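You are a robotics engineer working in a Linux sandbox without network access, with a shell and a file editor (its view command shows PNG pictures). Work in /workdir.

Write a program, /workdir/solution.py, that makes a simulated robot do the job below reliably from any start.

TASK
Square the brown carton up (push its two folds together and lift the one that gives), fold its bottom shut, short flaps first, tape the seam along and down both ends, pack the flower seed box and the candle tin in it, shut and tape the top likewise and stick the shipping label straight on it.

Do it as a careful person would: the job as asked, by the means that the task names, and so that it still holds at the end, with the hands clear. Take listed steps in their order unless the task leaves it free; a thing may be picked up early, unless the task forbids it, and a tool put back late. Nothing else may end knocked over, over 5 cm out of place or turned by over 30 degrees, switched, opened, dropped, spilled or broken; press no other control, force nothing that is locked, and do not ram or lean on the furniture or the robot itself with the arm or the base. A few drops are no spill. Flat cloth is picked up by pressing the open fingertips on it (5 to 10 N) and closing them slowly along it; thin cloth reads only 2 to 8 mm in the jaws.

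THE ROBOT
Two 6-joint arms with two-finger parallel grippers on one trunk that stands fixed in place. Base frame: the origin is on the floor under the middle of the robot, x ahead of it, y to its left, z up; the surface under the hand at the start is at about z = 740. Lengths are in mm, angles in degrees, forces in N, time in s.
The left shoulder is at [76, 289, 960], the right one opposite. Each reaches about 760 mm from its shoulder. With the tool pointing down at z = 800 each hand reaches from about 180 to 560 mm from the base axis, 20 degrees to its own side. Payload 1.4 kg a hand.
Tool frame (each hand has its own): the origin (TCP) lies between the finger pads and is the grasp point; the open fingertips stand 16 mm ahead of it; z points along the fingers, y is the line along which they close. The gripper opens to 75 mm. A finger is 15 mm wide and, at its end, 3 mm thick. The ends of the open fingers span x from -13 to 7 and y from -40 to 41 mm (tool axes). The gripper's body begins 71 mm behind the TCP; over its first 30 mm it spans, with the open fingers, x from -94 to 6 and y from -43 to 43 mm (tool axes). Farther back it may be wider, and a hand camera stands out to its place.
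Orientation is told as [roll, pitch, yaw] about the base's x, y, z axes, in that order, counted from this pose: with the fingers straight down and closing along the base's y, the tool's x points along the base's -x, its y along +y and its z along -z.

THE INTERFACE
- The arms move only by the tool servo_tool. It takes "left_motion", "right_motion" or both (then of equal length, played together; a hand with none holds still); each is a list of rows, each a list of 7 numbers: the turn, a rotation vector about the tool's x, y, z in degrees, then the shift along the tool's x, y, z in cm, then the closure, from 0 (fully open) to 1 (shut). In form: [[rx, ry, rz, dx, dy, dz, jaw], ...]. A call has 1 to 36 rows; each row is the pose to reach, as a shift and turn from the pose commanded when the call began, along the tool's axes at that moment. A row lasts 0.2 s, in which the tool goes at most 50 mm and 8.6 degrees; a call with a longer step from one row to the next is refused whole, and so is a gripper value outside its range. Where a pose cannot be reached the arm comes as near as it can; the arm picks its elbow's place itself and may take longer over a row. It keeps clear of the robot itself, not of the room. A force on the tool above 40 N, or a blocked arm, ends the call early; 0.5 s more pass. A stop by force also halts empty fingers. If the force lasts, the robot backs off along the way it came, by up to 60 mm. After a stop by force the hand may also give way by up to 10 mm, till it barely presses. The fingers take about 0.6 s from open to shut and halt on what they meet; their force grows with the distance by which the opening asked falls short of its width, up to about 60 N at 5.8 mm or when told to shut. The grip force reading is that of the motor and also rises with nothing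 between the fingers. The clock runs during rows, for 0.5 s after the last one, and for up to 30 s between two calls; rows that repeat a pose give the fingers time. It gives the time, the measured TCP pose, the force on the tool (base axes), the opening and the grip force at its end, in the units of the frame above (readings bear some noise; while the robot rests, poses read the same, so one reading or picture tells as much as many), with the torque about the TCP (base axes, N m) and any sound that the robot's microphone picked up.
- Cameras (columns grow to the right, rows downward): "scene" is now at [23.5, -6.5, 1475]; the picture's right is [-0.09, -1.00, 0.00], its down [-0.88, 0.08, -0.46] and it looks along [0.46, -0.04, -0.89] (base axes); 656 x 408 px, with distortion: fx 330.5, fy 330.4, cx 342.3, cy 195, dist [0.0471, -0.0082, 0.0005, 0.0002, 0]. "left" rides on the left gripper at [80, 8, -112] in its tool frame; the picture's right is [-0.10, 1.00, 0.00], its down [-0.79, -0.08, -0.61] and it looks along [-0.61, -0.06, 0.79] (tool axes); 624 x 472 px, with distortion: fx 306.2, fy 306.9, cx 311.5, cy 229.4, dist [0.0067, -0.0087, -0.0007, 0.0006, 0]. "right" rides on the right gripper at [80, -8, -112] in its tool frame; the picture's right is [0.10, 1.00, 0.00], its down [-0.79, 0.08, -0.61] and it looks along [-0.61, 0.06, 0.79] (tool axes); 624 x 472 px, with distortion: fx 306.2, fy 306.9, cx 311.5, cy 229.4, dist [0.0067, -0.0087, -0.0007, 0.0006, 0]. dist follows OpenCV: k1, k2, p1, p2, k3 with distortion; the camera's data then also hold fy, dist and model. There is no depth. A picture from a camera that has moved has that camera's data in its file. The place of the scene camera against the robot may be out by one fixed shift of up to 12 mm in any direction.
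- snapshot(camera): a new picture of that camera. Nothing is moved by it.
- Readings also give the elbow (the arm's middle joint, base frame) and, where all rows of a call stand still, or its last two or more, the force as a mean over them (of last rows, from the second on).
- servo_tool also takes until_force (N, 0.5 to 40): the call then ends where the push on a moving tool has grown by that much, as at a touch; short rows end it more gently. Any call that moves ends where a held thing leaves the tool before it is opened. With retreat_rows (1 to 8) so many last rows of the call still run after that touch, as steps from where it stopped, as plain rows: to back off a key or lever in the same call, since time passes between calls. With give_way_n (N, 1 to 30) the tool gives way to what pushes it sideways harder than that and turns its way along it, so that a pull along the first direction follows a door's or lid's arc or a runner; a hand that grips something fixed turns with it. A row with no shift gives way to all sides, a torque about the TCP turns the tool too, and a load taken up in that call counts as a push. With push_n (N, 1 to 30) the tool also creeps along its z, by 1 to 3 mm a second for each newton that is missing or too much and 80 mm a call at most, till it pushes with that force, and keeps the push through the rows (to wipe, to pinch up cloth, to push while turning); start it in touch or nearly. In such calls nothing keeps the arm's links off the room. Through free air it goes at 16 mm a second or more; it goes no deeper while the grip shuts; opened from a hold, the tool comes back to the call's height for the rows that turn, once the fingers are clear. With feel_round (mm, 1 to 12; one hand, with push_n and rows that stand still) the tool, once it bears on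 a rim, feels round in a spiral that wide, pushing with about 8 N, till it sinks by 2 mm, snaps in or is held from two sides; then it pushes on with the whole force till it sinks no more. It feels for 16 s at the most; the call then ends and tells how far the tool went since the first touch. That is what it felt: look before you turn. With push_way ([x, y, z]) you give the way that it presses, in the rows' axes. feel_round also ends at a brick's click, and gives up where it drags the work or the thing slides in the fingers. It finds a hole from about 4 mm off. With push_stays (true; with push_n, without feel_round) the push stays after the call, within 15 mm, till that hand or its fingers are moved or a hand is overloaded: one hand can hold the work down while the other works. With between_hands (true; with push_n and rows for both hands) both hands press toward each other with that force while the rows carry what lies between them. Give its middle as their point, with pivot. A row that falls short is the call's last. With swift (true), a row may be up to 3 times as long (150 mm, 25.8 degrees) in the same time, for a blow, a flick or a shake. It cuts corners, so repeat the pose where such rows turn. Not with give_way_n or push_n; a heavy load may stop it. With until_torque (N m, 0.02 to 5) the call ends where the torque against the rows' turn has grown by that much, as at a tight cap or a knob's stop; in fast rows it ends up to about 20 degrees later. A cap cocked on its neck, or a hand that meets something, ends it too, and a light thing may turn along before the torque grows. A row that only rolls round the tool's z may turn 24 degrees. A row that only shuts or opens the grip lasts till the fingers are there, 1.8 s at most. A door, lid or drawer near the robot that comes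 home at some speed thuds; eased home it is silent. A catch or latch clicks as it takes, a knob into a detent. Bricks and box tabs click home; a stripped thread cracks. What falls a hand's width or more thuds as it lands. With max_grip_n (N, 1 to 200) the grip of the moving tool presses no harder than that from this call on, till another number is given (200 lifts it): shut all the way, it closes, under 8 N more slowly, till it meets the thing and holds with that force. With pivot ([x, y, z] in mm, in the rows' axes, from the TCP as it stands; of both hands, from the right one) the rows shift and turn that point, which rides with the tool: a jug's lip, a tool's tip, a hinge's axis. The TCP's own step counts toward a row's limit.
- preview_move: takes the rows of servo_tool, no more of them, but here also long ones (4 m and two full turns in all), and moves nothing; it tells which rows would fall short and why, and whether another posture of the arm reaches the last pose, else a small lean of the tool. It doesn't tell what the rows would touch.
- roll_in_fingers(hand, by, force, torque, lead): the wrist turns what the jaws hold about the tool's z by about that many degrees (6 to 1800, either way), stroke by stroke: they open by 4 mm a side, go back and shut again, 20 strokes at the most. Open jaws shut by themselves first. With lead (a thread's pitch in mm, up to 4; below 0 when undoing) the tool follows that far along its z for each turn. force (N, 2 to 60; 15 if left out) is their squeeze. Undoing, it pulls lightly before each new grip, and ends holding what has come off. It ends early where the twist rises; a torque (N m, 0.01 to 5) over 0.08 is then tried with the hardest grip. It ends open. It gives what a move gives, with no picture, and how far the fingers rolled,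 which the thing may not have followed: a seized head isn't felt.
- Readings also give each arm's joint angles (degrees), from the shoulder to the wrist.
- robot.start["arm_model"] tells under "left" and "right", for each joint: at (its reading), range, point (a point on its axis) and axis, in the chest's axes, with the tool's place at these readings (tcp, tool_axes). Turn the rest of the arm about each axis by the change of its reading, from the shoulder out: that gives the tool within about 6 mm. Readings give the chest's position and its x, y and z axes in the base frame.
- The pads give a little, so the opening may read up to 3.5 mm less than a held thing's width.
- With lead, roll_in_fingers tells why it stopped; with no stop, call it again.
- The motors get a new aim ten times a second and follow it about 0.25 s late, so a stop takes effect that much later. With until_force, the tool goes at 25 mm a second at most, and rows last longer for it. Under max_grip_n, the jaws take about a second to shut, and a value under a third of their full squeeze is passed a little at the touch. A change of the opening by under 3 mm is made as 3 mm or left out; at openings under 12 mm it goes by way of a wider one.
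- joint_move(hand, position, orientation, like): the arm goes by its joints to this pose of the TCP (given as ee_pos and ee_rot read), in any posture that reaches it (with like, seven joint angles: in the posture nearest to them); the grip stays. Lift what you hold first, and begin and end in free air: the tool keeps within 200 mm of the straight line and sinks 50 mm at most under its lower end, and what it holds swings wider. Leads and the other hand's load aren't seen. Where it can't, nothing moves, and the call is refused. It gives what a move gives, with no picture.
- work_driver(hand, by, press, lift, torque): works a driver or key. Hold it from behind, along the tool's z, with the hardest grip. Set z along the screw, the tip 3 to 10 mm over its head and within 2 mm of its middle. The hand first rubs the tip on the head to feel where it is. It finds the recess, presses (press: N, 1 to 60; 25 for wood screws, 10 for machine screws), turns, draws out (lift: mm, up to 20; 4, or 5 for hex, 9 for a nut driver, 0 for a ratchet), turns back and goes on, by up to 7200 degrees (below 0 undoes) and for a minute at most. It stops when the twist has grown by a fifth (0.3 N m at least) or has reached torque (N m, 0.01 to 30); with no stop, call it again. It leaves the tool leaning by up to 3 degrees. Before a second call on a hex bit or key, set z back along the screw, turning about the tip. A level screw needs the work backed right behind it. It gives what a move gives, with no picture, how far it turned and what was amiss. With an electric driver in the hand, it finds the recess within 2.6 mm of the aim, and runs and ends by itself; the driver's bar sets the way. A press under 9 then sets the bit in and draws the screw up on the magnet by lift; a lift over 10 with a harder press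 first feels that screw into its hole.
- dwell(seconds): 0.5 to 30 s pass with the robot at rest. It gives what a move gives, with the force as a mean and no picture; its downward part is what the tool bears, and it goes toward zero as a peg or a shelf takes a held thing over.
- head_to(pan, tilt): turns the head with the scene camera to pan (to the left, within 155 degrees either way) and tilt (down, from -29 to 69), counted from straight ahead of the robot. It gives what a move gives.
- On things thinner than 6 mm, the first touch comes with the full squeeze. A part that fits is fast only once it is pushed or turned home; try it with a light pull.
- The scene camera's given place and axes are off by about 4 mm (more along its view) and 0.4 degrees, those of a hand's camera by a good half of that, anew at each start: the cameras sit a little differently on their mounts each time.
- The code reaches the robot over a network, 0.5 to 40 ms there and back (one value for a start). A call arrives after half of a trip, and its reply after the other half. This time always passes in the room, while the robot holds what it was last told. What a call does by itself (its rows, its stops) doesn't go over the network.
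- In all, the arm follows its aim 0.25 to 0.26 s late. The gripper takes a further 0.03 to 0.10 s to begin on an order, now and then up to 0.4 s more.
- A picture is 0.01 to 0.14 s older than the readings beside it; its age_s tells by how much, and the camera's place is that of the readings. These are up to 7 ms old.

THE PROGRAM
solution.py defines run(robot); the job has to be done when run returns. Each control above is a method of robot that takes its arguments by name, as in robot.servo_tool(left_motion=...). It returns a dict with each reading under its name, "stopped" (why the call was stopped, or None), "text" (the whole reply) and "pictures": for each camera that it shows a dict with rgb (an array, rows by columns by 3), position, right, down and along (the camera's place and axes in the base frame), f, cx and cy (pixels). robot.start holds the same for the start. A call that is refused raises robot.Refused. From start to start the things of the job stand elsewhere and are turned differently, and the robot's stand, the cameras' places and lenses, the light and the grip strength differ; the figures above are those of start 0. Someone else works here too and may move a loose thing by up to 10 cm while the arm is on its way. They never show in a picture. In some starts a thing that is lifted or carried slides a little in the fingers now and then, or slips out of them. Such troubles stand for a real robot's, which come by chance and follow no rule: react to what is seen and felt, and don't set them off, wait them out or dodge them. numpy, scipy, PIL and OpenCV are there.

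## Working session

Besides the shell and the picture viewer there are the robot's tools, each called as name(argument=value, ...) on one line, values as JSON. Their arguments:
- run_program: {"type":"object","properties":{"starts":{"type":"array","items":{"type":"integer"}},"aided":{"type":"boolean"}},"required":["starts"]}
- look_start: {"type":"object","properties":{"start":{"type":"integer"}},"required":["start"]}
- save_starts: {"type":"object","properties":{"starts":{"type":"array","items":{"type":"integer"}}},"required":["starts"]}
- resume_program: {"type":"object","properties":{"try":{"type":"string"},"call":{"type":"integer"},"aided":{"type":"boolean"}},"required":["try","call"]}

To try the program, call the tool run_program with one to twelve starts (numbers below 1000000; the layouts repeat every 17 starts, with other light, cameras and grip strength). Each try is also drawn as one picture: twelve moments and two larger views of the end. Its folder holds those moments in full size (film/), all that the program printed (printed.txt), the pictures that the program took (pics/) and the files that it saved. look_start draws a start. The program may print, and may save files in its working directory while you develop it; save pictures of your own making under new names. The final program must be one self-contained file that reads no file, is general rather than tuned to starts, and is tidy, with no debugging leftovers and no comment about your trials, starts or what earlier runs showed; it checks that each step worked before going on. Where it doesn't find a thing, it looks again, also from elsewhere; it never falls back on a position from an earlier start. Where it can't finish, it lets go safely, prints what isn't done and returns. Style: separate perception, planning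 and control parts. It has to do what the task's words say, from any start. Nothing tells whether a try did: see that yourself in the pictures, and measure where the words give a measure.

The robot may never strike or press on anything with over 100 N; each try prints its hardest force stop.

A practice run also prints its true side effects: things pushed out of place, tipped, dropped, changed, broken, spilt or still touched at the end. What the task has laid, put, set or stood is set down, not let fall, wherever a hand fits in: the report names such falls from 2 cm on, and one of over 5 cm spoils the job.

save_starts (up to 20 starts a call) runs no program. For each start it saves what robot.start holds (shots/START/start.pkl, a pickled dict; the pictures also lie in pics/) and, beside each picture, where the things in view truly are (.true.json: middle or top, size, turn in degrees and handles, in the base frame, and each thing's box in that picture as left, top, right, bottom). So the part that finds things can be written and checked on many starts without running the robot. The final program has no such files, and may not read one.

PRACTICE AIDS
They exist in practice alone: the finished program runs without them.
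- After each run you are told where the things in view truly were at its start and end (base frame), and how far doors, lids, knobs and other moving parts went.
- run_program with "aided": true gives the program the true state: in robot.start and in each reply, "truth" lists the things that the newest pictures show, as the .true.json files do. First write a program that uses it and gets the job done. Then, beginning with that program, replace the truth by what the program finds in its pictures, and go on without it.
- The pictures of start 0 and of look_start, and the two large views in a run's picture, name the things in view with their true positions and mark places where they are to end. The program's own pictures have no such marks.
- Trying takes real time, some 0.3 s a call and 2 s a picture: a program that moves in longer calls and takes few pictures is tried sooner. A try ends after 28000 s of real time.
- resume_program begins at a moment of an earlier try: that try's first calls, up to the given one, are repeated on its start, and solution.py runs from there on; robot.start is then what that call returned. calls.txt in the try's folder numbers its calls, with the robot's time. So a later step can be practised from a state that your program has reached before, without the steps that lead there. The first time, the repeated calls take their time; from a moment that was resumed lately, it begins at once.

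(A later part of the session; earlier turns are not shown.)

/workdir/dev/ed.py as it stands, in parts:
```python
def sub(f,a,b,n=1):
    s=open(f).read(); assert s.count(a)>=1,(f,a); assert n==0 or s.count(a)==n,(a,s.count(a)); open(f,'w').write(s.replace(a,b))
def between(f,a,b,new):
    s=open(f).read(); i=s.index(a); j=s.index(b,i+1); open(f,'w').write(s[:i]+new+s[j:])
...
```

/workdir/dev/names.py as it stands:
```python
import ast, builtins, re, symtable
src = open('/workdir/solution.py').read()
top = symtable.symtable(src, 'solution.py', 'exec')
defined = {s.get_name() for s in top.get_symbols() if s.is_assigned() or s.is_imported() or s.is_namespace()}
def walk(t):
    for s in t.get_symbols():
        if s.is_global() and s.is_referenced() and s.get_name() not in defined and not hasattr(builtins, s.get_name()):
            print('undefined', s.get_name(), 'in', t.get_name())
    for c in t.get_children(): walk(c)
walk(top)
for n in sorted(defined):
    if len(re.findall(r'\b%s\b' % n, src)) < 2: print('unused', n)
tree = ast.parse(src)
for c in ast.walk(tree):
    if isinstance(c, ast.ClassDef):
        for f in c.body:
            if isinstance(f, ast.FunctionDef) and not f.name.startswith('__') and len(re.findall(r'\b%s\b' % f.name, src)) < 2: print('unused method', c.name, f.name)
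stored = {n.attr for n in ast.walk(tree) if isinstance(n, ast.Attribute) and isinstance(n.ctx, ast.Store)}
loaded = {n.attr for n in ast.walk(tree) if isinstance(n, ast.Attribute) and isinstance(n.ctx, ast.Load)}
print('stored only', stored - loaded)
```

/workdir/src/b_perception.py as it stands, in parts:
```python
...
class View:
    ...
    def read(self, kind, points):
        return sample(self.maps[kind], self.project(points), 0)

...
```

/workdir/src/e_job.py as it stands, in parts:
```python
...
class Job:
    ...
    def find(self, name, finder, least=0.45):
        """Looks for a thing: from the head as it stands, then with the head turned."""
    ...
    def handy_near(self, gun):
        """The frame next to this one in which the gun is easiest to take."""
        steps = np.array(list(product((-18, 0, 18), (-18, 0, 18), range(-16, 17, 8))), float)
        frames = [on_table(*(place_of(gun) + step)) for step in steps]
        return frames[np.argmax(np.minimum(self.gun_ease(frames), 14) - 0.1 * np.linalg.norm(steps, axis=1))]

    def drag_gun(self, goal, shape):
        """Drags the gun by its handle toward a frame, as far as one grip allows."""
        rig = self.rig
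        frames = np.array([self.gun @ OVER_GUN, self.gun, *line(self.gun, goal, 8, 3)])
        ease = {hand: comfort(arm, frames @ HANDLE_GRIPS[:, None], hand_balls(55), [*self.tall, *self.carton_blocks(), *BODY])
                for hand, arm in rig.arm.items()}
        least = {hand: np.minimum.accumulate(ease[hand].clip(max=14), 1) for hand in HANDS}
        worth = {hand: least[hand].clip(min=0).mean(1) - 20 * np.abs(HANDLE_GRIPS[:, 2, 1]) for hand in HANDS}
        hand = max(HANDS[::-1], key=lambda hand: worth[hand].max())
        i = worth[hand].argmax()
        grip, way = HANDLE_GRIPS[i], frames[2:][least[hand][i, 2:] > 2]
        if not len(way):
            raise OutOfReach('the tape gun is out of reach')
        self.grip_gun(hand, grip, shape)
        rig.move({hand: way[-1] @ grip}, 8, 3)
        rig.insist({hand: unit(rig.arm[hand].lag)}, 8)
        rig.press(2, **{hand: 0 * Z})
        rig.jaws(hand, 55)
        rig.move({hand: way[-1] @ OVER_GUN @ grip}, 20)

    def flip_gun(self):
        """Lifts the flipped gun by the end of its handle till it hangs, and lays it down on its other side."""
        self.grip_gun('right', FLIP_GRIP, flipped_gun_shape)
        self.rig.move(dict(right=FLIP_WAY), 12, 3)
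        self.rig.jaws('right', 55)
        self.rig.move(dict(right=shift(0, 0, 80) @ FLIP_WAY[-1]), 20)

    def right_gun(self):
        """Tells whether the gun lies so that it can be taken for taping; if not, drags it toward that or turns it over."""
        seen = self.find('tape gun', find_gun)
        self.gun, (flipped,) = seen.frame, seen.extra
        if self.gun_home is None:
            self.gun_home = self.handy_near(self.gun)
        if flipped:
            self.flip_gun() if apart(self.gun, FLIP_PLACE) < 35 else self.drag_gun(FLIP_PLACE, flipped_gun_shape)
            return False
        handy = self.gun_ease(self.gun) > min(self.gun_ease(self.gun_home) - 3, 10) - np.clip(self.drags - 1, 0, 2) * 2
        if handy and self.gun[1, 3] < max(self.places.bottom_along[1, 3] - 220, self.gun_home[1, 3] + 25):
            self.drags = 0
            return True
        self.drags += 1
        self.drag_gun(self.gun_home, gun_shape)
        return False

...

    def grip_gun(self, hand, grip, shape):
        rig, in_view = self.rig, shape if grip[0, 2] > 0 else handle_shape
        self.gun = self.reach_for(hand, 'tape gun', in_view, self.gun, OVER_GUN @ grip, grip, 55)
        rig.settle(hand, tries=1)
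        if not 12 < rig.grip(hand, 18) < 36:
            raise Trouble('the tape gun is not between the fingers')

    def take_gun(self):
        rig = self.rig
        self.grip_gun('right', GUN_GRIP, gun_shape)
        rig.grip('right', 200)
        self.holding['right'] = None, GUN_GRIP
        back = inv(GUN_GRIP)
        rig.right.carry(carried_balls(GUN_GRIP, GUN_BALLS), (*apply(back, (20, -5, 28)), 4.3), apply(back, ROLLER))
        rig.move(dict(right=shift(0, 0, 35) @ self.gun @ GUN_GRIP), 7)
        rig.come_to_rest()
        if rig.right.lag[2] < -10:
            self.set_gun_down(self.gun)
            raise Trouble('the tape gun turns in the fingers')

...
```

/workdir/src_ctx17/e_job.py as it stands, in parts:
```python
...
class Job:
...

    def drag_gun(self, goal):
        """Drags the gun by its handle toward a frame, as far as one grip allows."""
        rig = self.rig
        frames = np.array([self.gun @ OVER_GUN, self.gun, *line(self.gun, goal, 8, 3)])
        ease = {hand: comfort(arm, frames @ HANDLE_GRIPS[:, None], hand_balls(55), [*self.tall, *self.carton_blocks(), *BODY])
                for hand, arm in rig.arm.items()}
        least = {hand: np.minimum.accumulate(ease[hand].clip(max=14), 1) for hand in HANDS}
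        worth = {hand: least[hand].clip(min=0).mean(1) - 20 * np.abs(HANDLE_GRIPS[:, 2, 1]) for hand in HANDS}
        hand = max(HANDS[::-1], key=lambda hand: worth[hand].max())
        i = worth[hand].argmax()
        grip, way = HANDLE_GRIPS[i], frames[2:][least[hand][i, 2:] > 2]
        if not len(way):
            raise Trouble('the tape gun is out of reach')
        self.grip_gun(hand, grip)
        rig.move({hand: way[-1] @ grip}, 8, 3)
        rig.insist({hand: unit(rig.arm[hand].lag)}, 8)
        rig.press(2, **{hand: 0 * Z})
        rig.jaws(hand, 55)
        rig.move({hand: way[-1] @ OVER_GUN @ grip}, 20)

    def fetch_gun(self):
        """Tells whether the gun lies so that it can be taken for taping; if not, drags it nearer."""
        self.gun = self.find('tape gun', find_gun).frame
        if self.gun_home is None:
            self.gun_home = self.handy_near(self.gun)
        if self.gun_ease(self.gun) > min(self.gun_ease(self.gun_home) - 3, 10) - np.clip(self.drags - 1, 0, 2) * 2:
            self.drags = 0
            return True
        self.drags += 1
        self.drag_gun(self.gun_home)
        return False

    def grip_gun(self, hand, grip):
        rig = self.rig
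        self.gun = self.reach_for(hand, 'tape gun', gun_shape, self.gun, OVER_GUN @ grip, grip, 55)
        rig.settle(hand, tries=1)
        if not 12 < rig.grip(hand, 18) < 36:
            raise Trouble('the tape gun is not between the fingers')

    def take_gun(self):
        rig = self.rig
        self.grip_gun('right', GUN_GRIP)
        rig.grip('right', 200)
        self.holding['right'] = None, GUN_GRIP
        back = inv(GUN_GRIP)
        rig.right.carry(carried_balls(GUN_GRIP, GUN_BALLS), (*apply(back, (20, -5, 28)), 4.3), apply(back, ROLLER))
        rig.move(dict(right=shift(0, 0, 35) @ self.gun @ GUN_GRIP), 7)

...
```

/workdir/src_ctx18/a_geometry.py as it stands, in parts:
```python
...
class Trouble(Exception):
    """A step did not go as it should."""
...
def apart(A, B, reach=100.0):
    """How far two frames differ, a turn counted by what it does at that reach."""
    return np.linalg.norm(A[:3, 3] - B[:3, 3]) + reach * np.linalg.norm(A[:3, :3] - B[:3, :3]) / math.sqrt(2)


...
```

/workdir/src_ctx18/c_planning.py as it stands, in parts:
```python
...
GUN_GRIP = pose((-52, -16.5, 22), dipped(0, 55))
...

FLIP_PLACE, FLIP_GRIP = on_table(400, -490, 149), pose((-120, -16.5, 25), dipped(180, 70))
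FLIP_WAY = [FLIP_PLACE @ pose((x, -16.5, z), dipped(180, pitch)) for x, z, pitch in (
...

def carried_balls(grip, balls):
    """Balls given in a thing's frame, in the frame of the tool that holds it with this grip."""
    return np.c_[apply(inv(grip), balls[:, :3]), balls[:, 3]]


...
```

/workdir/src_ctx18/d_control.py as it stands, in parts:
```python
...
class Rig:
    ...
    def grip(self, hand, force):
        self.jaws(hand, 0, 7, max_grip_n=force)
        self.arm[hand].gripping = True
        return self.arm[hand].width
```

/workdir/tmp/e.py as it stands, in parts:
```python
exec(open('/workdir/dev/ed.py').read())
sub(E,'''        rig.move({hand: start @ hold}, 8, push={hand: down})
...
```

View /workdir/runs/133_start164/film.png

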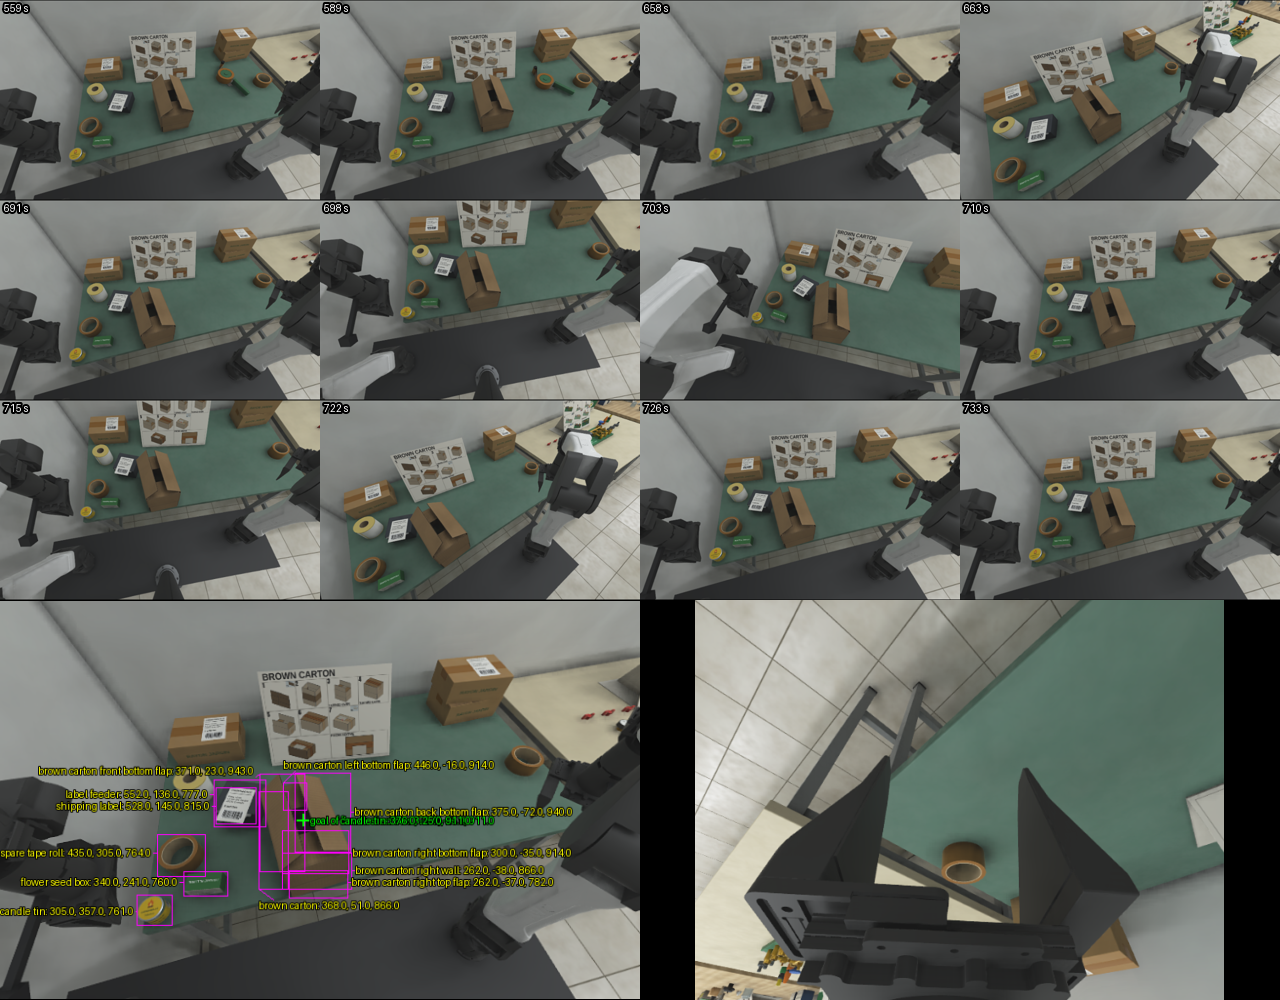

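```bash
cd /workdir && python3 - <<'E'
exec(open('dev/ed.py').read())
between(E,'    def flip_gun(self):','    def right_gun(self):','')
between(C,'FLIP_PLACE, FLIP_GRIP','def carried_balls','\n')
sub(E,'''        """Tells whether the gun lies so that it can be taken for taping; if not, drags it toward that or turns it over."""
        seen = self.find('tape gun', find_gun)
        self.gun, (flipped,) = seen.frame, seen.extra
        if self.gun_home is None:
            self.gun_home = self.handy_near(self.gun)
        if flipped:
            self.flip_gun() if apart(self.gun, FLIP_PLACE) < 35 else self.drag_gun(FLIP_PLACE, flipped_gun_shape)
            return False
''','''        """Tells whether the gun lies so that it can be taken for taping; if not, drags it toward that."""
        seen = self.find('tape gun', find_gun)
        self.gun, (flipped,) = seen.frame, seen.extra
        if flipped:
            raise Trouble('the tape gun lies upside down')
        if self.gun_home is None:
            self.gun_home = self.handy_near(self.gun)
''')
sub(E,'self.drag_gun(self.gun_home, gun_shape)','self.drag_gun(self.gun_home)')
sub(E,'def drag_gun(self, goal, shape):','def drag_gun(self, goal):')
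sub(E,'self.grip_gun(hand, grip, shape)','self.grip_gun(hand, grip)')
sub(E,"self.grip_gun('right', GUN_GRIP, gun_shape)","self.grip_gun('right', GUN_GRIP)")
sub(E,'''    def grip_gun(self, hand, grip, shape):
        rig, in_view = self.rig, shape if grip[0, 2] > 0 else handle_shape''','''    def grip_gun(self, hand, grip):
        rig, in_view = self.rig, gun_shape if grip[0, 2] > 0 else handle_shape''')
E
sed -n 410,424p src/c_planning.py; dev/mk.sh final; python3 dev/names.py; dev/mk.sh 17 ""
```

```text
GUN_GRIP = pose((-52, -16.5, 22), dipped(0, 55))
OVER_GUN = shift(-18, 0, 78)
HANDLE_GRIPS = np.array([pose((x, -16.5, 24 + abs(roll) / 6), rx(roll) @ dipped(heading, pitch)) for roll in (0, 10, -10, 22, -22, 34, -34)
                         for x, heading, pitch in [*product((-60, -95, -130), (0,), (55, 70, 40, 85)), (-115, 180, 70), (-115, 180, 85)]])
GUN_BALLS = np.array([(x, -16.5, 29, 18) for x in (-140, -115, -90)] + [(105, -30, 29, 32), (141, -51, 15, 16), (141, -51, 43, 16)]
                     + [(39 + 30 * sincos(a)[0], 8 + 30 * sincos(a)[1], 29, 34) for a in range(0, 360, 60)], float)


def carried_balls(grip, balls):
    """Balls given in a thing's frame, in the frame of the tool that holds it with this grip."""
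    return np.c_[apply(inv(grip), balls[:, :3]), balls[:, 3]]


GUN_IN_HAND = np.vstack([hand_balls(21), carried_balls(GUN_GRIP, GUN_BALLS)])
stored only set()
```

run_program(starts=[175,176,177,178,179,180,181,182,183,184])

```text
start 175: the program ran to its end; ended at 870 s after 849 calls; force stops 0; side effects: none; picture: runs/134_start175/film.png
truly, at the start (base frame, mm): brown carton middle [475.0, -182.0, 742.0], turned -65.0 degrees; flower seed box middle [421.0, 6.0, 760.0], turned 166.0 degrees; brown carton inside top [435.0, -201.0, 818.0], turned -65.0 degrees; candle tin middle [580.0, 129.0, 761.0], turned 157.0 degrees; shipping label middle [657.0, -62.0, 815.0], turned -60.0 degrees; brown carton left bottom flap middle [383.0, -186.0, 748.0], turned to 0.0 degrees (shut 90.0, open 0.0); brown carton front bottom flap middle [395.0, -220.0, 742.0], turned to 0.0 degrees (shut 90.0, open 0.0); brown carton left wall middle [460.0, -150.0, 748.0], turned to 2.0 degrees (shut 90.0, open 0.0); brown carton back bottom flap middle [459.0, -355.0, 751.0], turned to 0.0 degrees (shut 90.0, open 0.0); brown carton left top flap middle [537.0, -114.0, 748.0], turned to 0.0 degrees (shut 90.0, open 0.0); brown carton back wall middle [539.0, -317.0, 751.0], turned to 178.0 degrees (shut 90.0, open 0.0); brown carton front top flap middle [555.0, -144.0, 742.0], turned to 0.0 degrees (shut 90.0, open 0.0); brown carton back top flap middle [620.0, -279.0, 751.0], turned to 0.0 degrees (shut 90.0, open 0.0); spare tape roll middle [485.0, 255.0, 764.0], turned -90.0 degrees; label feeder middle [679.0, -49.0, 777.0], turned -60.0 degrees
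truly, at the end (base frame, mm): brown carton middle [464.0, -43.0, 792.0], turned -90.0 degrees; flower seed box middle [437.0, 119.0, 760.0], turned 59.0 degrees; candle tin middle [537.0, 172.0, 761.0], turned 71.0 degrees; shipping label middle [657.0, -62.0, 815.0], turned -60.0 degrees; brown carton left top flap middle [388.0, 67.0, 877.0], turned to 0.8 degrees (shut 90.0, open 0.0); brown carton left wall middle [388.0, 68.0, 792.0], turned to 88.3 degrees (shut 90.0, open 0.0); spare tape roll middle [485.0, 255.0, 764.0], turned -90.0 degrees; brown carton back top flap middle [311.0, -46.0, 881.0], turned to 1.3 degrees (shut 90.0, open 0.0); brown carton left bottom flap middle [388.0, 30.0, 746.0], turned to 89.9 degrees (shut 90.0, open 0.0); brown carton back wall middle [310.0, -46.0, 792.0], turned to 91.7 degrees (shut 90.0, open 0.0); brown carton right top flap middle [386.0, -155.0, 877.0], turned to 1.2 degrees (shut 90.0, open 0.0); brown carton front top flap middle [464.0, -43.0, 881.0], turned to 0.0 degrees (shut 90.0, open 0.0)
truly, parts that move: brown carton left bottom flap turns from 90 (shut) to 0 (open) degrees: 0 at the start, 0 to 144.4 on the way, 89.9 at the end; brown carton front bottom flap turns from 90 (shut) to 0 (open) degrees: 0 at the start, -0.7 to 90.3 on the way, 90.2 at the end; brown carton left wall turns from 90 (shut) to 0 (open) degrees: 2 at the start, 2 to 135 on the way, 88.3 at the end; brown carton back bottom flap turns from 90 (shut) to 0 (open) degrees: 0 at the start, -13.9 to 90.3 on the way, 90.2 at the end; brown carton left top flap turns from 90 (shut) to 0 (open) degrees: 0 at the start, 0 to 0.8 on the way, 0.8 at the end; brown carton back wall turns from 90 (shut) to 0 (open) degrees: 178 at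 the start, 45 to 178 on the way, 91.7 at the end; brown carton front top flap turns from 90 (shut) to 0 (open) degrees: 0 at the start, -2.3 to 4.3 on the way, 0 at the end; brown carton back top flap turns from 90 (shut) to 0 (open) degrees: 0 at the start, -0.1 to 7.6 on the way, 1.3 at the end
[0:0] [1:6] [2:51] [3:51] [4:90] [5:125] [6:149] [7:197] [8:250] [9:270] [10:428] [11:662] [12:730] trouble: the flower seed box has been moved
trouble: the flower seed box is not between the fingers
trouble: the flower seed box is not between the fingers
trouble: the left hand is held up by something
trouble: the flower seed box is not between the fingers
not done: pack the flower seed box

start 176: the program ran to its end; ended at 1152 s after 1158 calls; force stops 0; side effects: none; picture: runs/134_start176/film.png
truly, at the start (base frame, mm): brown carton middle [407.0, -192.0, 742.0], turned -107.0 degrees; flower seed box middle [256.0, -60.0, 760.0], turned -85.0 degrees; brown carton inside top [365.0, -178.0, 818.0], turned -107.0 degrees; candle tin middle [313.0, 134.0, 761.0], turned 113.0 degrees; shipping label middle [433.0, 127.0, 815.0], turned -54.0 degrees; brown carton left bottom flap middle [337.0, -133.0, 748.0], turned to 0.0 degrees (shut 90.0, open 0.0); brown carton front bottom flap middle [322.0, -165.0, 742.0], turned to 0.0 degrees (shut 90.0, open 0.0); brown carton left wall middle [418.0, -158.0, 748.0], turned to 2.0 degrees (shut 90.0, open 0.0); label feeder middle [454.0, 143.0, 777.0], turned -54.0 degrees; brown carton back bottom flap middle [278.0, -308.0, 751.0], turned to 0.0 degrees (shut 90.0, open 0.0); brown carton back wall middle [363.0, -335.0, 751.0], turned to 178.0 degrees (shut 90.0, open 0.0); brown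 carton left top flap middle [499.0, -183.0, 748.0], turned to 0.0 degrees (shut 90.0, open 0.0); brown carton front top flap middle [492.0, -218.0, 742.0], turned to 0.0 degrees (shut 90.0, open 0.0); brown carton back top flap middle [448.0, -361.0, 751.0], turned to 0.0 degrees (shut 90.0, open 0.0); spare tape roll middle [385.0, 305.0, 764.0], turned -90.0 degrees; leaflet middle [711.0, -185.0, 873.0], turned -95.0 degrees
truly, at the end (base frame, mm): brown carton middle [451.0, -180.0, 792.0], turned -167.0 degrees; shipping label middle [429.0, -82.0, 845.0], turned -79.0 degrees; spare tape roll middle [385.0, 305.0, 764.0], turned -90.0 degrees; label feeder middle [454.0, 143.0, 777.0], turned -54.0 degrees; green tape gun middle [498.0, -528.0, 769.0], turned 10.0 degrees; brown carton back wall middle [411.0, -32.0, 792.0], turned to 92.6 degrees (shut 90.0, open 0.0); spare tape roll middle [465.0, -805.0, 764.0], turned -90.0 degrees; spare printer roll middle [605.0, 275.0, 780.0], turned -90.0 degrees
truly, parts that move: brown carton left bottom flap turns from 90 (shut) to 0 (open) degrees: 0 at the start, 0 to 143.6 on the way, 89.7 at the end; brown carton front bottom flap turns from 90 (shut) to 0 (open) degrees: 0 at the start, -1.3 to 90.3 on the way, 90 at the end; brown carton left wall turns from 90 (shut) to 0 (open) degrees: 2 at the start, 2 to 135 on the way, 87.4 at the end; brown carton back bottom flap turns from 90 (shut) to 0 (open) degrees: 0 at the start, -11.2 to 90.3 on the way, 90 at the end; brown carton back wall turns from 90 (shut) to 0 (open) degrees: 178 at the start, 45 to 178 on the way, 92.6 at the end; brown carton left top flap turns from 90 (shut) to 0 (open) degrees: 0 at the start, 0 to 148.9 on the way, 90.4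 at the end; brown carton front top flap turns from 90 (shut) to 0 (open) degrees: 0 at the start, -2.5 to 90.3 on the way, 90.3 at the end; brown carton back top flap turns from 90 (shut) to 0 (open) degrees: 0 at the start, -0.7 to 90.3 on the way, 90.3 at the end
[0:0] [1:6] [2:52] [3:52] [4:95] [5:95] [6:117] [7:164] [8:217] [9:237] [10:397] [11:572] [12:636] [13:684] [14:725] [15:879] [16:1055] end [1158, 1152.2]

start 177: the program ran to its end; ended at 1446 s after 1477 calls; force stops 0; side effects: none; picture: runs/134_start177/film.png
truly, at the start (base frame, mm): flower seed box middle [393.0, 54.0, 760.0], turned -5.0 degrees; brown carton inside top [396.0, -155.0, 818.0], turned -104.0 degrees; candle tin middle [365.0, 161.0, 761.0], turned 73.0 degrees; shipping label middle [621.0, 59.0, 815.0], turned -82.0 degrees; brown carton left bottom flap middle [365.0, -111.0, 748.0], turned to 0.0 degrees (shut 90.0, open 0.0); brown carton front bottom flap middle [353.0, -144.0, 742.0], turned to 0.0 degrees (shut 90.0, open 0.0); brown carton back bottom flap middle [315.0, -289.0, 751.0], turned to 0.0 degrees (shut 90.0, open 0.0); brown carton left wall middle [447.0, -132.0, 748.0], turned to 2.0 degrees (shut 90.0, open 0.0); brown carton back wall middle [401.0, -311.0, 751.0], turned to 178.0 degrees (shut 90.0, open 0.0); spare tape roll middle [435.0, 305.0, 764.0], turned -90.0 degrees; brown carton left top flap middle [530.0, -153.0, 748.0], turned to 0.0 degrees (shut 90.0, open 0.0); brown carton front top flap middle [525.0, -188.0, 742.0], turned to 0.0 degrees (shut 90.0, open 0.0); brown carton back top flap middle [487.0, -333.0, 751.0], turned to 0.0 degrees (shut 90.0, open 0.0); label feeder middle [646.0, 63.0,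 777.0], turned -82.0 degrees
truly, at the end (base frame, mm): brown carton middle [463.0, -181.0, 792.0], turned -166.0 degrees; candle tin middle [420.0, -95.0, 766.0], turned -97.0 degrees; shipping label middle [449.0, -132.0, 845.0], turned -75.0 degrees; spare tape roll middle [435.0, 305.0, 764.0], turned -90.0 degrees; green tape gun middle [522.0, -649.0, 769.0], turned -7.0 degrees; brown carton back wall middle [419.0, -34.0, 792.0], turned to 92.6 degrees (shut 90.0, open 0.0)
truly, parts that move: brown carton left bottom flap turns from 90 (shut) to 0 (open) degrees: 0 at the start, 0 to 148.3 on the way, 89.7 at the end; brown carton front bottom flap turns from 90 (shut) to 0 (open) degrees: 0 at the start, -0.9 to 90.3 on the way, 90 at the end; brown carton back bottom flap turns from 90 (shut) to 0 (open) degrees: 0 at the start, -11.1 to 90.3 on the way, 90 at the end; brown carton left wall turns from 90 (shut) to 0 (open) degrees: 2 at the start, 2 to 135 on the way, 87.4 at the end; brown carton back wall turns from 90 (shut) to 0 (open) degrees: 178 at the start, 45 to 178 on the way, 92.6 at the end; brown carton left top flap turns from 90 (shut) to 0 (open) degrees: 0 at the start, 0 to 145 on the way, 90 at the end; brown carton front top flap turns from 90 (shut) to 0 (open) degrees: 0 at the start, -4.5 to 90.3 on the way, 90.3 at the end; brown carton back top flap turns from 90 (shut) to 0 (open) degrees: 0 at the start, -0.8 to 90.3 on the way, 90.2 at the end
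[0:0] [1:6] [2:53] [3:53] [4:92] [5:92] [6:118] [7:165] [8:214] [9:234] [10:508] [11:806] [12:876] trouble: the flower seed box has been moved
[13:970] [14:1016] [15:1182] [16:1364] end [1477, 1446.0]

start 178: the program ran to its end; ended at 1172 s after 1184 calls; force stops 0; side effects: none; picture: runs/134_start178/film.png
truly, at the start (base frame, mm): brown carton middle [419.0, -165.0, 742.0], turned -86.0 degrees; flower seed box middle [402.0, 94.0, 760.0], turned 97.0 degrees; brown carton inside top [374.0, -168.0, 818.0], turned -86.0 degrees; candle tin middle [395.0, 254.0, 761.0], turned -19.0 degrees; shipping label middle [572.0, 125.0, 815.0], turned -81.0 degrees; brown carton left bottom flap middle [332.0, -136.0, 748.0], turned to 0.0 degrees (shut 90.0, open 0.0); brown carton front bottom flap middle [330.0, -171.0, 742.0], turned to 0.0 degrees (shut 90.0, open 0.0); brown carton left wall middle [417.0, -130.0, 748.0], turned to 2.0 degrees (shut 90.0, open 0.0); brown carton back bottom flap middle [340.0, -321.0, 751.0], turned to 0.0 degrees (shut 90.0, open 0.0); spare tape roll middle [435.0, 355.0, 764.0], turned -90.0 degrees; brown carton back wall middle [429.0, -315.0, 751.0], turned to 178.0 degrees (shut 90.0, open 0.0); brown carton left top flap middle [501.0, -124.0, 748.0], turned to 0.0 degrees (shut 90.0, open 0.0); brown carton front top flap middle [508.0, -159.0, 742.0], turned to 0.0 degrees (shut 90.0, open 0.0); label feeder middle [598.0, 129.0, 777.0], turned -81.0 degrees; brown carton back top flap middle [517.0, -309.0, 751.0], turned to 0.0 degrees (shut 90.0, open 0.0)
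truly, at the end (base frame, mm): brown carton middle [454.0, -184.0, 792.0], turned -166.0 degrees; shipping label middle [427.0, -84.0, 845.0], turned -77.0 degrees; spare tape roll middle [435.0, 355.0, 764.0], turned -90.0 degrees; green tape gun middle [501.0, -597.0, 769.0], turned 1.0 degrees; brown carton back wall middle [411.0, -37.0, 792.0], turned to 92.6 degrees (shut 90.0, open 0.0); brown carton right wall middle [324.0, -138.0, 792.0], turned to 87.4 degrees (shut 90.0, open 0.0); brown carton right top flap middle [361.0, -127.0, 839.0], turned to 90.0 degrees (shut 90.0, open 0.0)
truly, parts that move: brown carton left bottom flap turns from 90 (shut) to 0 (open) degrees: 0 at the start, 0 to 147.6 on the way, 89.7 at the end; brown carton front bottom flap turns from 90 (shut) to 0 (open) degrees: 0 at the start, -1.5 to 90.3 on the way, 90 at the end; brown carton left wall turns from 90 (shut) to 0 (open) degrees: 2 at the start, 2 to 135 on the way, 87.4 at the end; brown carton back bottom flap turns from 90 (shut) to 0 (open) degrees: 0 at the start, -11.6 to 90.3 on the way, 90 at the end; brown carton back wall turns from 90 (shut) to 0 (open) degrees: 178 at the start, 45 to 178 on the way, 92.6 at the end; brown carton left top flap turns from 90 (shut) to 0 (open) degrees: 0 at the start, 0 to 151.1 on the way, 91.7 at the end; brown carton front top flap turns from 90 (shut) to 0 (open) degrees: 0 at the start, -2.5 to 90.4 on the way, 90.3 at the end; brown carton back top flap turns from 90 (shut) to 0 (open) degrees: 0 at the start, -1.1 to 90.3 on the way, 90.3 at the end
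[0:0] [1:6] [2:51] [3:51] [4:86] [5:86] [6:110] [7:156] [8:209] [9:235] [10:415] [11:596] [12:662] [13:706] [14:750] [15:896] [16:1069] end [1184, 1172.5]

start 179: the program ran to its end; ended at 1243 s after 1258 calls; force stops 0; side effects: none; picture: runs/134_start179/film.png
truly, at the start (base frame, mm): brown carton middle [482.0, -253.0, 742.0], turned -89.0 degrees; flower seed box middle [461.0, -54.0, 760.0], turned 169.0 degrees; brown carton inside top [438.0, -253.0, 818.0], turned -89.0 degrees; candle tin middle [391.0, 61.0, 761.0], turned -118.0 degrees; shipping label middle [595.0, 63.0, 815.0], turned -113.0 degrees; brown carton left bottom flap middle [397.0, -219.0, 748.0], turned to 0.0 degrees (shut 90.0, open 0.0); brown carton front bottom flap middle [394.0, -254.0, 742.0], turned to 0.0 degrees (shut 90.0, open 0.0); brown carton back bottom flap middle [396.0, -404.0, 751.0], turned to 0.0 degrees (shut 90.0, open 0.0); brown carton left wall middle [482.0, -217.0, 748.0], turned to 2.0 degrees (shut 90.0, open 0.0); brown carton back wall middle [484.0, -402.0, 751.0], turned to 178.0 degrees (shut 90.0, open 0.0); spare tape roll middle [485.0, 255.0, 764.0], turned -90.0 degrees; brown carton left top flap middle [567.0, -216.0, 748.0], turned to 0.0 degrees (shut 90.0, open 0.0); brown carton front top flap middle [571.0, -251.0, 742.0], turned to 0.0 degrees (shut 90.0, open 0.0); brown carton back top flap middle [573.0, -401.0, 751.0], turned to 0.0 degrees (shut 90.0, open 0.0); label feeder middle [619.0, 53.0, 777.0], turned -113.0 degrees
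truly, at the end (base frame, mm): shipping label middle [435.0, -83.0, 845.0], turned -78.0 degrees; spare tape roll middle [485.0, 255.0, 764.0], turned -90.0 degrees; green tape gun middle [546.0, -583.0, 769.0], turned 6.0 degrees; brown carton back wall middle [421.0, -36.0, 792.0], turned to 92.5 degrees (shut 90.0, open 0.0); brown carton right wall middle [331.0, -135.0, 792.0], turned to 87.5 degrees (shut 90.0, open 0.0); brown carton right top flap middle [368.0, -125.0, 839.0], turned to 90.0 degrees (shut 90.0, open 0.0)
truly, parts that move: brown carton left bottom flap turns from 90 (shut) to 0 (open) degrees: 0 at the start, 0 to 146.5 on the way, 89.7 at the end; brown carton front bottom flap turns from 90 (shut) to 0 (open) degrees: 0 at the start, -0.9 to 90.3 on the way, 90 at the end; brown carton back bottom flap turns from 90 (shut) to 0 (open) degrees: 0 at the start, -13.3 to 90.3 on the way, 90 at the end; brown carton left wall turns from 90 (shut) to 0 (open) degrees: 2 at the start, 2 to 135 on the way, 87.5 at the end; brown carton back wall turns from 90 (shut) to 0 (open) degrees: 178 at the start, 45 to 178 on the way, 92.5 at the end; brown carton left top flap turns from 90 (shut) to 0 (open) degrees: 0 at the start, 0 to 147.7 on the way, 90 at the end; brown carton front top flap turns from 90 (shut) to 0 (open) degrees: 0 at the start, -3.1 to 90.3 on the way, 90.2 at the end; brown carton back top flap turns from 90 (shut) to 0 (open) degrees: 0 at the start, -6.2 to 90.3 on the way, 90.3 at the end
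[0:0] [1:6] [2:51] [3:51] [4:92] [5:132] [6:158] [7:205] [8:258] [9:280] [10:448] [11:640] [12:706] [13:752] [14:798] [15:970] [16:1155] end [1258, 1243.3]

start 180: the program ran to its end; ended at 1227 s after 1292 calls; force stops 0; side effects: none; picture: runs/134_start180/film.png
truly, at the start (base frame, mm): brown carton middle [335.0, -187.0, 742.0], turned -99.0 degrees; flower seed box middle [255.0, 47.0, 760.0], turned 131.0 degrees; brown carton inside top [291.0, -179.0, 818.0], turned -99.0 degrees; candle tin middle [417.0, 144.0, 761.0], turned 163.0 degrees; shipping label middle [525.0, 116.0, 815.0], turned -76.0 degrees; brown carton left wall middle [341.0, -152.0, 748.0], turned to 2.0 degrees (shut 90.0, open 0.0); brown carton left bottom flap middle [257.0, -138.0, 748.0], turned to 0.0 degrees (shut 90.0, open 0.0); brown carton front bottom flap middle [248.0, -172.0, 742.0], turned to 0.0 degrees (shut 90.0, open 0.0); brown carton left top flap middle [425.0, -165.0, 748.0], turned to 0.0 degrees (shut 90.0, open 0.0); brown carton front top flap middle [423.0, -201.0, 742.0], turned to 0.0 degrees (shut 90.0, open 0.0); brown carton back wall middle [312.0, -334.0, 751.0], turned to 178.0 degrees (shut 90.0, open 0.0); brown carton back bottom flap middle [224.0, -320.0, 751.0], turned to 0.0 degrees (shut 90.0, open 0.0); brown carton back top flap middle [399.0, -349.0, 751.0], turned to 0.0 degrees (shut 90.0, open 0.0); spare tape roll middle [335.0, 355.0, 764.0], turned -90.0 degrees; label feeder middle [550.0, 122.0, 777.0], turned -76.0 degrees; green tape gun middle [450.0, -557.0, 769.0], turned 13.0 degrees
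truly, at the end (base frame, mm): brown carton middle [450.0, -186.0, 792.0], turned -167.0 degrees; shipping label middle [424.0, -83.0, 845.0], turned -77.0 degrees; spare tape roll middle [335.0, 355.0, 764.0], turned -90.0 degrees; green tape gun middle [447.0, -560.0, 769.0], turned 14.0 degrees; spare tape roll middle [415.0, -755.0, 764.0], turned -90.0 degrees; spare printer roll middle [555.0, 325.0, 780.0], turned -90.0 degrees; brown carton back wall middle [409.0, -38.0, 792.0], turned to 92.6 degrees (shut 90.0, open 0.0); label feeder middle [550.0, 122.0, 777.0], turned -76.0 degrees; brown carton right wall middle [321.0, -137.0, 792.0], turned to 87.4 degrees (shut 90.0, open 0.0); brown carton right top flap middle [357.0, -127.0, 839.0], turned to 90.0 degrees (shut 90.0, open 0.0); brown carton back top flap middle [418.0, -75.0, 843.0], turned to 90.3 degrees (shut 90.0, open 0.0)
truly, parts that move: brown carton left wall turns from 90 (shut) to 0 (open) degrees: 2 at the start, 2 to 135 on the way, 87.4 at the end; brown carton left bottom flap turns from 90 (shut) to 0 (open) degrees: 0 at the start, 0 to 144.9 on the way, 89.7 at the end; brown carton front bottom flap turns from 90 (shut) to 0 (open) degrees: 0 at the start, -2.4 to 90.3 on the way, 90 at the end; brown carton left top flap turns from 90 (shut) to 0 (open) degrees: 0 at the start, 0 to 148.3 on the way, 90 at the end; brown carton front top flap turns from 90 (shut) to 0 (open) degrees: 0 at the start, -1.8 to 90.3 on the way, 90.3 at the end; brown carton back wall turns from 90 (shut) to 0 (open) degrees: 178 at the start, 45 to 178 on the way, 92.6 at the end; brown carton back bottom flap turns from 90 (shut) to 0 (open) degrees: 0 at the start, -13.3 to 90.3 on the way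, 90 at the end; brown carton back top flap turns from 90 (shut) to 0 (open) degrees: 0 at the start, -7.3 to 90.3 on the way, 90.3 at the end
[0:0] [1:6] [2:51] [3:51] [4:94] [5:135] [6:161] [7:207] [8:260] [9:280] [10:478] [11:664] [12:734] [13:780] [14:826] [15:1004] [16:1189] end [1292, 1227.0]

start 181: the program ran to its end; ended at 1329 s after 1327 calls; force stops 1, the hardest at 40 N; side effects: none; picture: runs/134_start181/film.png
truly, at the start (base frame, mm): brown carton middle [413.0, -253.0, 742.0], turned -72.0 degrees; flower seed box middle [419.0, -30.0, 760.0], turned -161.0 degrees; brown carton inside top [371.0, -267.0, 818.0], turned -72.0 degrees; candle tin middle [368.0, 119.0, 761.0], turned -63.0 degrees; shipping label middle [528.0, 145.0, 815.0], turned -112.0 degrees; brown carton left bottom flap middle [321.0, -247.0, 748.0], turned to 0.0 degrees (shut 90.0, open 0.0); brown carton front bottom flap middle [329.0, -281.0, 742.0], turned to 0.0 degrees (shut 90.0, open 0.0); brown carton left wall middle [402.0, -220.0, 748.0], turned to 2.0 degrees (shut 90.0, open 0.0); brown carton back bottom flap middle [376.0, -424.0, 751.0], turned to 0.0 degrees (shut 90.0, open 0.0); brown carton back wall middle [460.0, -395.0, 751.0], turned to 178.0 degrees (shut 90.0, open 0.0); brown carton left top flap middle [482.0, -193.0, 748.0], turned to 0.0 degrees (shut 90.0, open 0.0); brown carton front top flap middle [497.0, -225.0, 742.0], turned to 0.0 degrees (shut 90.0, open 0.0); spare tape roll middle [435.0, 305.0, 764.0], turned -90.0 degrees; brown carton back top flap middle [545.0, -367.0, 751.0], turned to 0.0 degrees (shut 90.0, open 0.0); green tape gun middle [575.0, -595.0, 769.0], turned 12.0 degrees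; label feeder middle [552.0, 136.0, 777.0], turned -112.0 degrees
truly, at the end (base frame, mm): brown carton middle [453.0, -183.0, 792.0], turned -167.0 degrees; shipping label middle [426.0, -81.0, 845.0], turned -77.0 degrees; spare tape roll middle [435.0, 305.0, 764.0], turned -90.0 degrees; label feeder middle [552.0, 136.0, 777.0], turned -112.0 degrees; brown carton back wall middle [411.0, -35.0, 792.0], turned to 92.6 degrees (shut 90.0, open 0.0); brown carton right wall middle [323.0, -135.0, 792.0], turned to 87.4 degrees (shut 90.0, open 0.0)
truly, parts that move: brown carton left bottom flap turns from 90 (shut) to 0 (open) degrees: 0 at the start, 0 to 146.5 on the way, 89.7 at the end; brown carton front bottom flap turns from 90 (shut) to 0 (open) degrees: 0 at the start, -1.8 to 90.3 on the way, 90 at the end; brown carton left wall turns from 90 (shut) to 0 (open) degrees: 2 at the start, 2 to 135 on the way, 87.4 at the end; brown carton back bottom flap turns from 90 (shut) to 0 (open) degrees: 0 at the start, -13.7 to 90.3 on the way, 90.1 at the end; brown carton back wall turns from 90 (shut) to 0 (open) degrees: 178 at the start, 45 to 178 on the way, 92.6 at the end; brown carton left top flap turns from 90 (shut) to 0 (open) degrees: 0 at the start, 0 to 147.9 on the way, 90 at the end; brown carton front top flap turns from 90 (shut) to 0 (open) degrees: 0 at the start, -2.2 to 90.3 on the way, 90.2 at the end; brown carton back top flap turns from 90 (shut) to 0 (open) degrees: 0 at the start, -0.8 to 90.3 on the way, 90.3 at the end
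[0:0] [1:6] [2:52] [3:52] [4:95] [5:141] [6:163] [7:209] trouble: stopped in row 4 (left hand): the force on the tool passed its limit at 40 N (the readings are from after the stop)
[8:288] [9:314] [10:512] [11:688] [12:752] [13:802] [14:844] [15:998] [16:1179] trouble: the fingers have missed the label
end [1327, 1329.3]

start 182: the program ran to its end; ended at 1196 s after 1207 calls; force stops 0; side effects: none; picture: runs/134_start182/film.png
truly, at the start (base frame, mm): brown carton middle [445.0, -132.0, 742.0], turned -78.0 degrees; flower seed box middle [276.0, 130.0, 760.0], turned 114.0 degrees; brown carton inside top [402.0, -142.0, 818.0], turned -78.0 degrees; candle tin middle [300.0, 231.0, 761.0], turned -129.0 degrees; shipping label middle [593.0, 71.0, 815.0], turned -86.0 degrees; brown carton left bottom flap middle [355.0, -116.0, 748.0], turned to 0.0 degrees (shut 90.0, open 0.0); brown carton front bottom flap middle [359.0, -151.0, 742.0], turned to 0.0 degrees (shut 90.0, open 0.0); brown carton left wall middle [438.0, -98.0, 748.0], turned to 2.0 degrees (shut 90.0, open 0.0); brown carton left top flap middle [521.0, -80.0, 748.0], turned to 0.0 degrees (shut 90.0, open 0.0); brown carton back bottom flap middle [391.0, -298.0, 751.0], turned to 0.0 degrees (shut 90.0, open 0.0); brown carton front top flap middle [532.0, -113.0, 742.0], turned to 0.0 degrees (shut 90.0, open 0.0); brown carton back wall middle [477.0, -279.0, 751.0], turned to 178.0 degrees (shut 90.0, open 0.0); brown carton back top flap middle [564.0, -260.0, 751.0], turned to 0.0 degrees (shut 90.0, open 0.0); spare tape roll middle [385.0, 355.0, 764.0], turned -90.0 degrees; label feeder middle [619.0, 72.0, 777.0], turned -86.0 degrees
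truly, at the end (base frame, mm): brown carton middle [455.0, -182.0, 792.0], turned -166.0 degrees; shipping label middle [428.0, -79.0, 845.0], turned -75.0 degrees; spare tape roll middle [385.0, 355.0, 764.0], turned -90.0 degrees; green tape gun middle [477.0, -536.0, 769.0], turned 15.0 degrees; spare tape roll middle [465.0, -755.0, 764.0], turned -90.0 degrees; brown carton back wall middle [410.0, -35.0, 792.0], turned to 92.6 degrees (shut 90.0, open 0.0); spare printer roll middle [605.0, 325.0, 780.0], turned -90.0 degrees; brown carton right wall middle [324.0, -136.0, 792.0], turned to 87.4 degrees (shut 90.0, open 0.0)
truly, parts that move: brown carton left bottom flap turns from 90 (shut) to 0 (open) degrees: 0 at the start, 0 to 145.4 on the way, 89.7 at the end; brown carton front bottom flap turns from 90 (shut) to 0 (open) degrees: 0 at the start, -1.8 to 90.3 on the way, 90 at the end; brown carton left wall turns from 90 (shut) to 0 (open) degrees: 2 at the start, 2 to 135 on the way, 87.4 at the end; brown carton left top flap turns from 90 (shut) to 0 (open) degrees: 0 at the start, 0 to 148.1 on the way, 90 at the end; brown carton back bottom flap turns from 90 (shut) to 0 (open) degrees: 0 at the start, -12.3 to 90.3 on the way, 90 at the end; brown carton front top flap turns from 90 (shut) to 0 (open) degrees: 0 at the start, -1.7 to 90.4 on the way, 90.2 at the end; brown carton back wall turns from 90 (shut) to 0 (open) degrees: 178 at the start, 45 to 178 on the way, 92.6 at the end; brown carton back top flap turns from 90 (shut) to 0 (open) degrees: 0 at the start, -3.7 to 90.3 on the way, 90.3 at the end
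[0:0] [1:6] [2:53] [3:53] [4:87] [5:87] [6:137] [7:183] [8:230] [9:254] [10:440] [11:621] [12:691] [13:733] [14:773] [15:921] [16:1094] end [1207, 1196.4]

start 183: the program ran to its end; ended at 1183 s after 1222 calls; force stops 0; side effects: none; picture: runs/134_start183/film.png
truly, at the start (base frame, mm): brown carton middle [389.0, -217.0, 742.0], turned -100.0 degrees; flower seed box middle [335.0, -7.0, 760.0], turned 78.0 degrees; brown carton inside top [345.0, -209.0, 818.0], turned -100.0 degrees; candle tin middle [301.0, 100.0, 761.0], turned -118.0 degrees; shipping label middle [536.0, 24.0, 815.0], turned -104.0 degrees; brown carton back bottom flap middle [275.0, -348.0, 751.0], turned to 0.0 degrees (shut 90.0, open 0.0); brown carton front bottom flap middle [301.0, -201.0, 742.0], turned to 0.0 degrees (shut 90.0, open 0.0); brown carton left bottom flap middle [312.0, -167.0, 748.0], turned to 0.0 degrees (shut 90.0, open 0.0); brown carton back wall middle [362.0, -364.0, 751.0], turned to 178.0 degrees (shut 90.0, open 0.0); brown carton left wall middle [395.0, -182.0, 748.0], turned to 2.0 degrees (shut 90.0, open 0.0); brown carton back top flap middle [450.0, -380.0, 751.0], turned to 0.0 degrees (shut 90.0, open 0.0); spare tape roll middle [385.0, 255.0, 764.0], turned -90.0 degrees; brown carton front top flap middle [476.0, -232.0, 742.0], turned to 0.0 degrees (shut 90.0, open 0.0); brown carton left top flap middle [479.0, -197.0, 748.0], turned to 0.0 degrees (shut 90.0, open 0.0); label feeder middle [561.0, 18.0, 777.0], turned -104.0 degrees; leaflet middle [674.0, -318.0, 873.0], turned -101.0 degrees
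truly, at the end (base frame, mm): brown carton middle [455.0, -234.0, 792.0], turned -172.0 degrees; shipping label middle [440.0, -129.0, 845.0], turned -82.0 degrees; spare tape roll middle [385.0, 255.0, 764.0], turned -90.0 degrees; green tape gun middle [480.0, -666.0, 769.0], turned -11.0 degrees; brown carton right top flap middle [367.0, -168.0, 839.0], turned to 90.0 degrees (shut 90.0, open 0.0); brown carton right wall middle [330.0, -175.0, 792.0], turned to 87.4 degrees (shut 90.0, open 0.0); brown carton front top flap middle [450.0, -196.0, 843.0], turned to 90.3 degrees (shut 90.0, open 0.0)
truly, parts that move: brown carton back bottom flap turns from 90 (shut) to 0 (open) degrees: 0 at the start, -14 to 90.3 on the way, 90 at the end; brown carton front bottom flap turns from 90 (shut) to 0 (open) degrees: 0 at the start, -0.7 to 90.3 on the way, 90 at the end; brown carton left bottom flap turns from 90 (shut) to 0 (open) degrees: 0 at the start, 0 to 145.9 on the way, 89.7 at the end; brown carton back wall turns from 90 (shut) to 0 (open) degrees: 178 at the start, 45 to 178 on the way, 92.6 at the end; brown carton left wall turns from 90 (shut) to 0 (open) degrees: 2 at the start, 2 to 135 on the way, 87.4 at the end; brown carton back top flap turns from 90 (shut) to 0 (open) degrees: 0 at the start, -5.5 to 90.3 on the way, 90.3 at the end; brown carton front top flap turns from 90 (shut) to 0 (open) degrees: 0 at the start, -2.7 to 90.3 on the way, 90.3 at the end; brown carton left top flap turns from 90 (shut) to 0 (open) degrees: 0 at the start, 0 to 149.2 on the way, 90.6 at the end
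[0:0] [1:6] [2:56] [3:56] [4:96] [5:135] [6:159] [7:204] [8:257] [9:279] [10:445] [11:624] [12:690] [13:734] [14:780] [15:932] [16:1109] end [1222, 1183.1]

start 184: the program ran to its end; ended at 1562 s after 1684 calls; force stops 0; side effects: none; picture: runs/134_start184/film.png
truly, at the start (base frame, mm): flower seed box middle [502.0, 65.0, 760.0], turned -51.0 degrees; brown carton inside top [506.0, -318.0, 818.0], turned -115.0 degrees; candle tin middle [425.0, -84.0, 761.0], turned -43.0 degrees; shipping label middle [657.0, 19.0, 815.0], turned -95.0 degrees; brown carton front bottom flap middle [466.0, -300.0, 742.0], turned to 0.0 degrees (shut 90.0, open 0.0); brown carton left bottom flap middle [484.0, -270.0, 748.0], turned to 0.0 degrees (shut 90.0, open 0.0); brown carton back bottom flap middle [404.0, -436.0, 751.0], turned to 0.0 degrees (shut 90.0, open 0.0); brown carton right bottom flap middle [393.0, -470.0, 744.0], turned to -0.0 degrees (shut 90.0, open 0.0); brown carton left wall middle [561.0, -305.0, 748.0], turned to 2.0 degrees (shut 90.0, open 0.0); brown carton back wall middle [484.0, -473.0, 751.0], turned to 178.0 degrees (shut 90.0, open 0.0); spare tape roll middle [485.0, 255.0, 764.0], turned -90.0 degrees; brown carton left top flap middle [639.0, -340.0, 748.0], turned to 0.0 degrees (shut 90.0, open 0.0); brown carton front top flap middle [628.0, -374.0, 742.0], turned to 0.0 degrees (shut 90.0, open 0.0); brown carton back top flap middle [565.0, -510.0, 751.0], turned to 0.0 degrees (shut 90.0, open 0.0)
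truly, at the end (base frame, mm): brown carton middle [476.0, -210.0, 792.0], turned -162.0 degrees; brown carton inside top [453.0, -137.0, 748.0], turned -162.0 degrees; candle tin middle [429.0, -122.0, 766.0], turned 159.0 degrees; shipping label middle [657.0, 19.0, 815.0], turned -95.0 degrees; spare tape roll middle [485.0, 255.0, 764.0], turned -90.0 degrees; brown carton right wall middle [343.0, -172.0, 792.0], turned to 87.4 degrees (shut 90.0, open 0.0); brown carton right top flap middle [379.0, -159.0, 839.0], turned to 90.3 degrees (shut 90.0, open 0.0)
truly, parts that move: brown carton front bottom flap turns from 90 (shut) to 0 (open) degrees: 0 at the start, -1.1 to 90.3 on the way, 90 at the end; brown carton left bottom flap turns from 90 (shut) to 0 (open) degrees: 0 at the start, 0 to 145.4 on the way, 89.7 at the end; brown carton back bottom flap turns from 90 (shut) to 0 (open) degrees: 0 at the start, -13.3 to 90.3 on the way, 90.1 at the end; brown carton right bottom flap turns from 90 (shut) to 0 (open) degrees: -0 at the start, -0 to 143 on the way, 89.8 at the end; brown carton left wall turns from 90 (shut) to 0 (open) degrees: 2 at the start, 2 to 135 on the way, 87.4 at the end; brown carton back wall turns from 90 (shut) to 0 (open) degrees: 178 at the start, 45 to 178 on the way, 92.6 at the end; brown carton left top flap turns from 90 (shut) to 0 (open) degrees: 0 at the start, 0 to 147.3 on the way, 90.2 at the end; brown carton front top flap turns from 90 (shut) to 0 (open) degrees: 0 at the start, -2.6 to 90.3 on the way, 90.3 at the end
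[0:0] [1:6] [2:56] [3:56] [4:93] [5:133] [6:177] [7:223] [8:276] [9:296] [10:474] trouble: the tape gun turns in the fingers
[11:715] [12:781] [13:829] [14:871] [15:1007] trouble: the tape does not come off the roll
trouble: the tape does not stick
trouble: the tape does not stick
trouble: the right hand is held up by something
trouble: the tape does not hold
not done: tape the top
```

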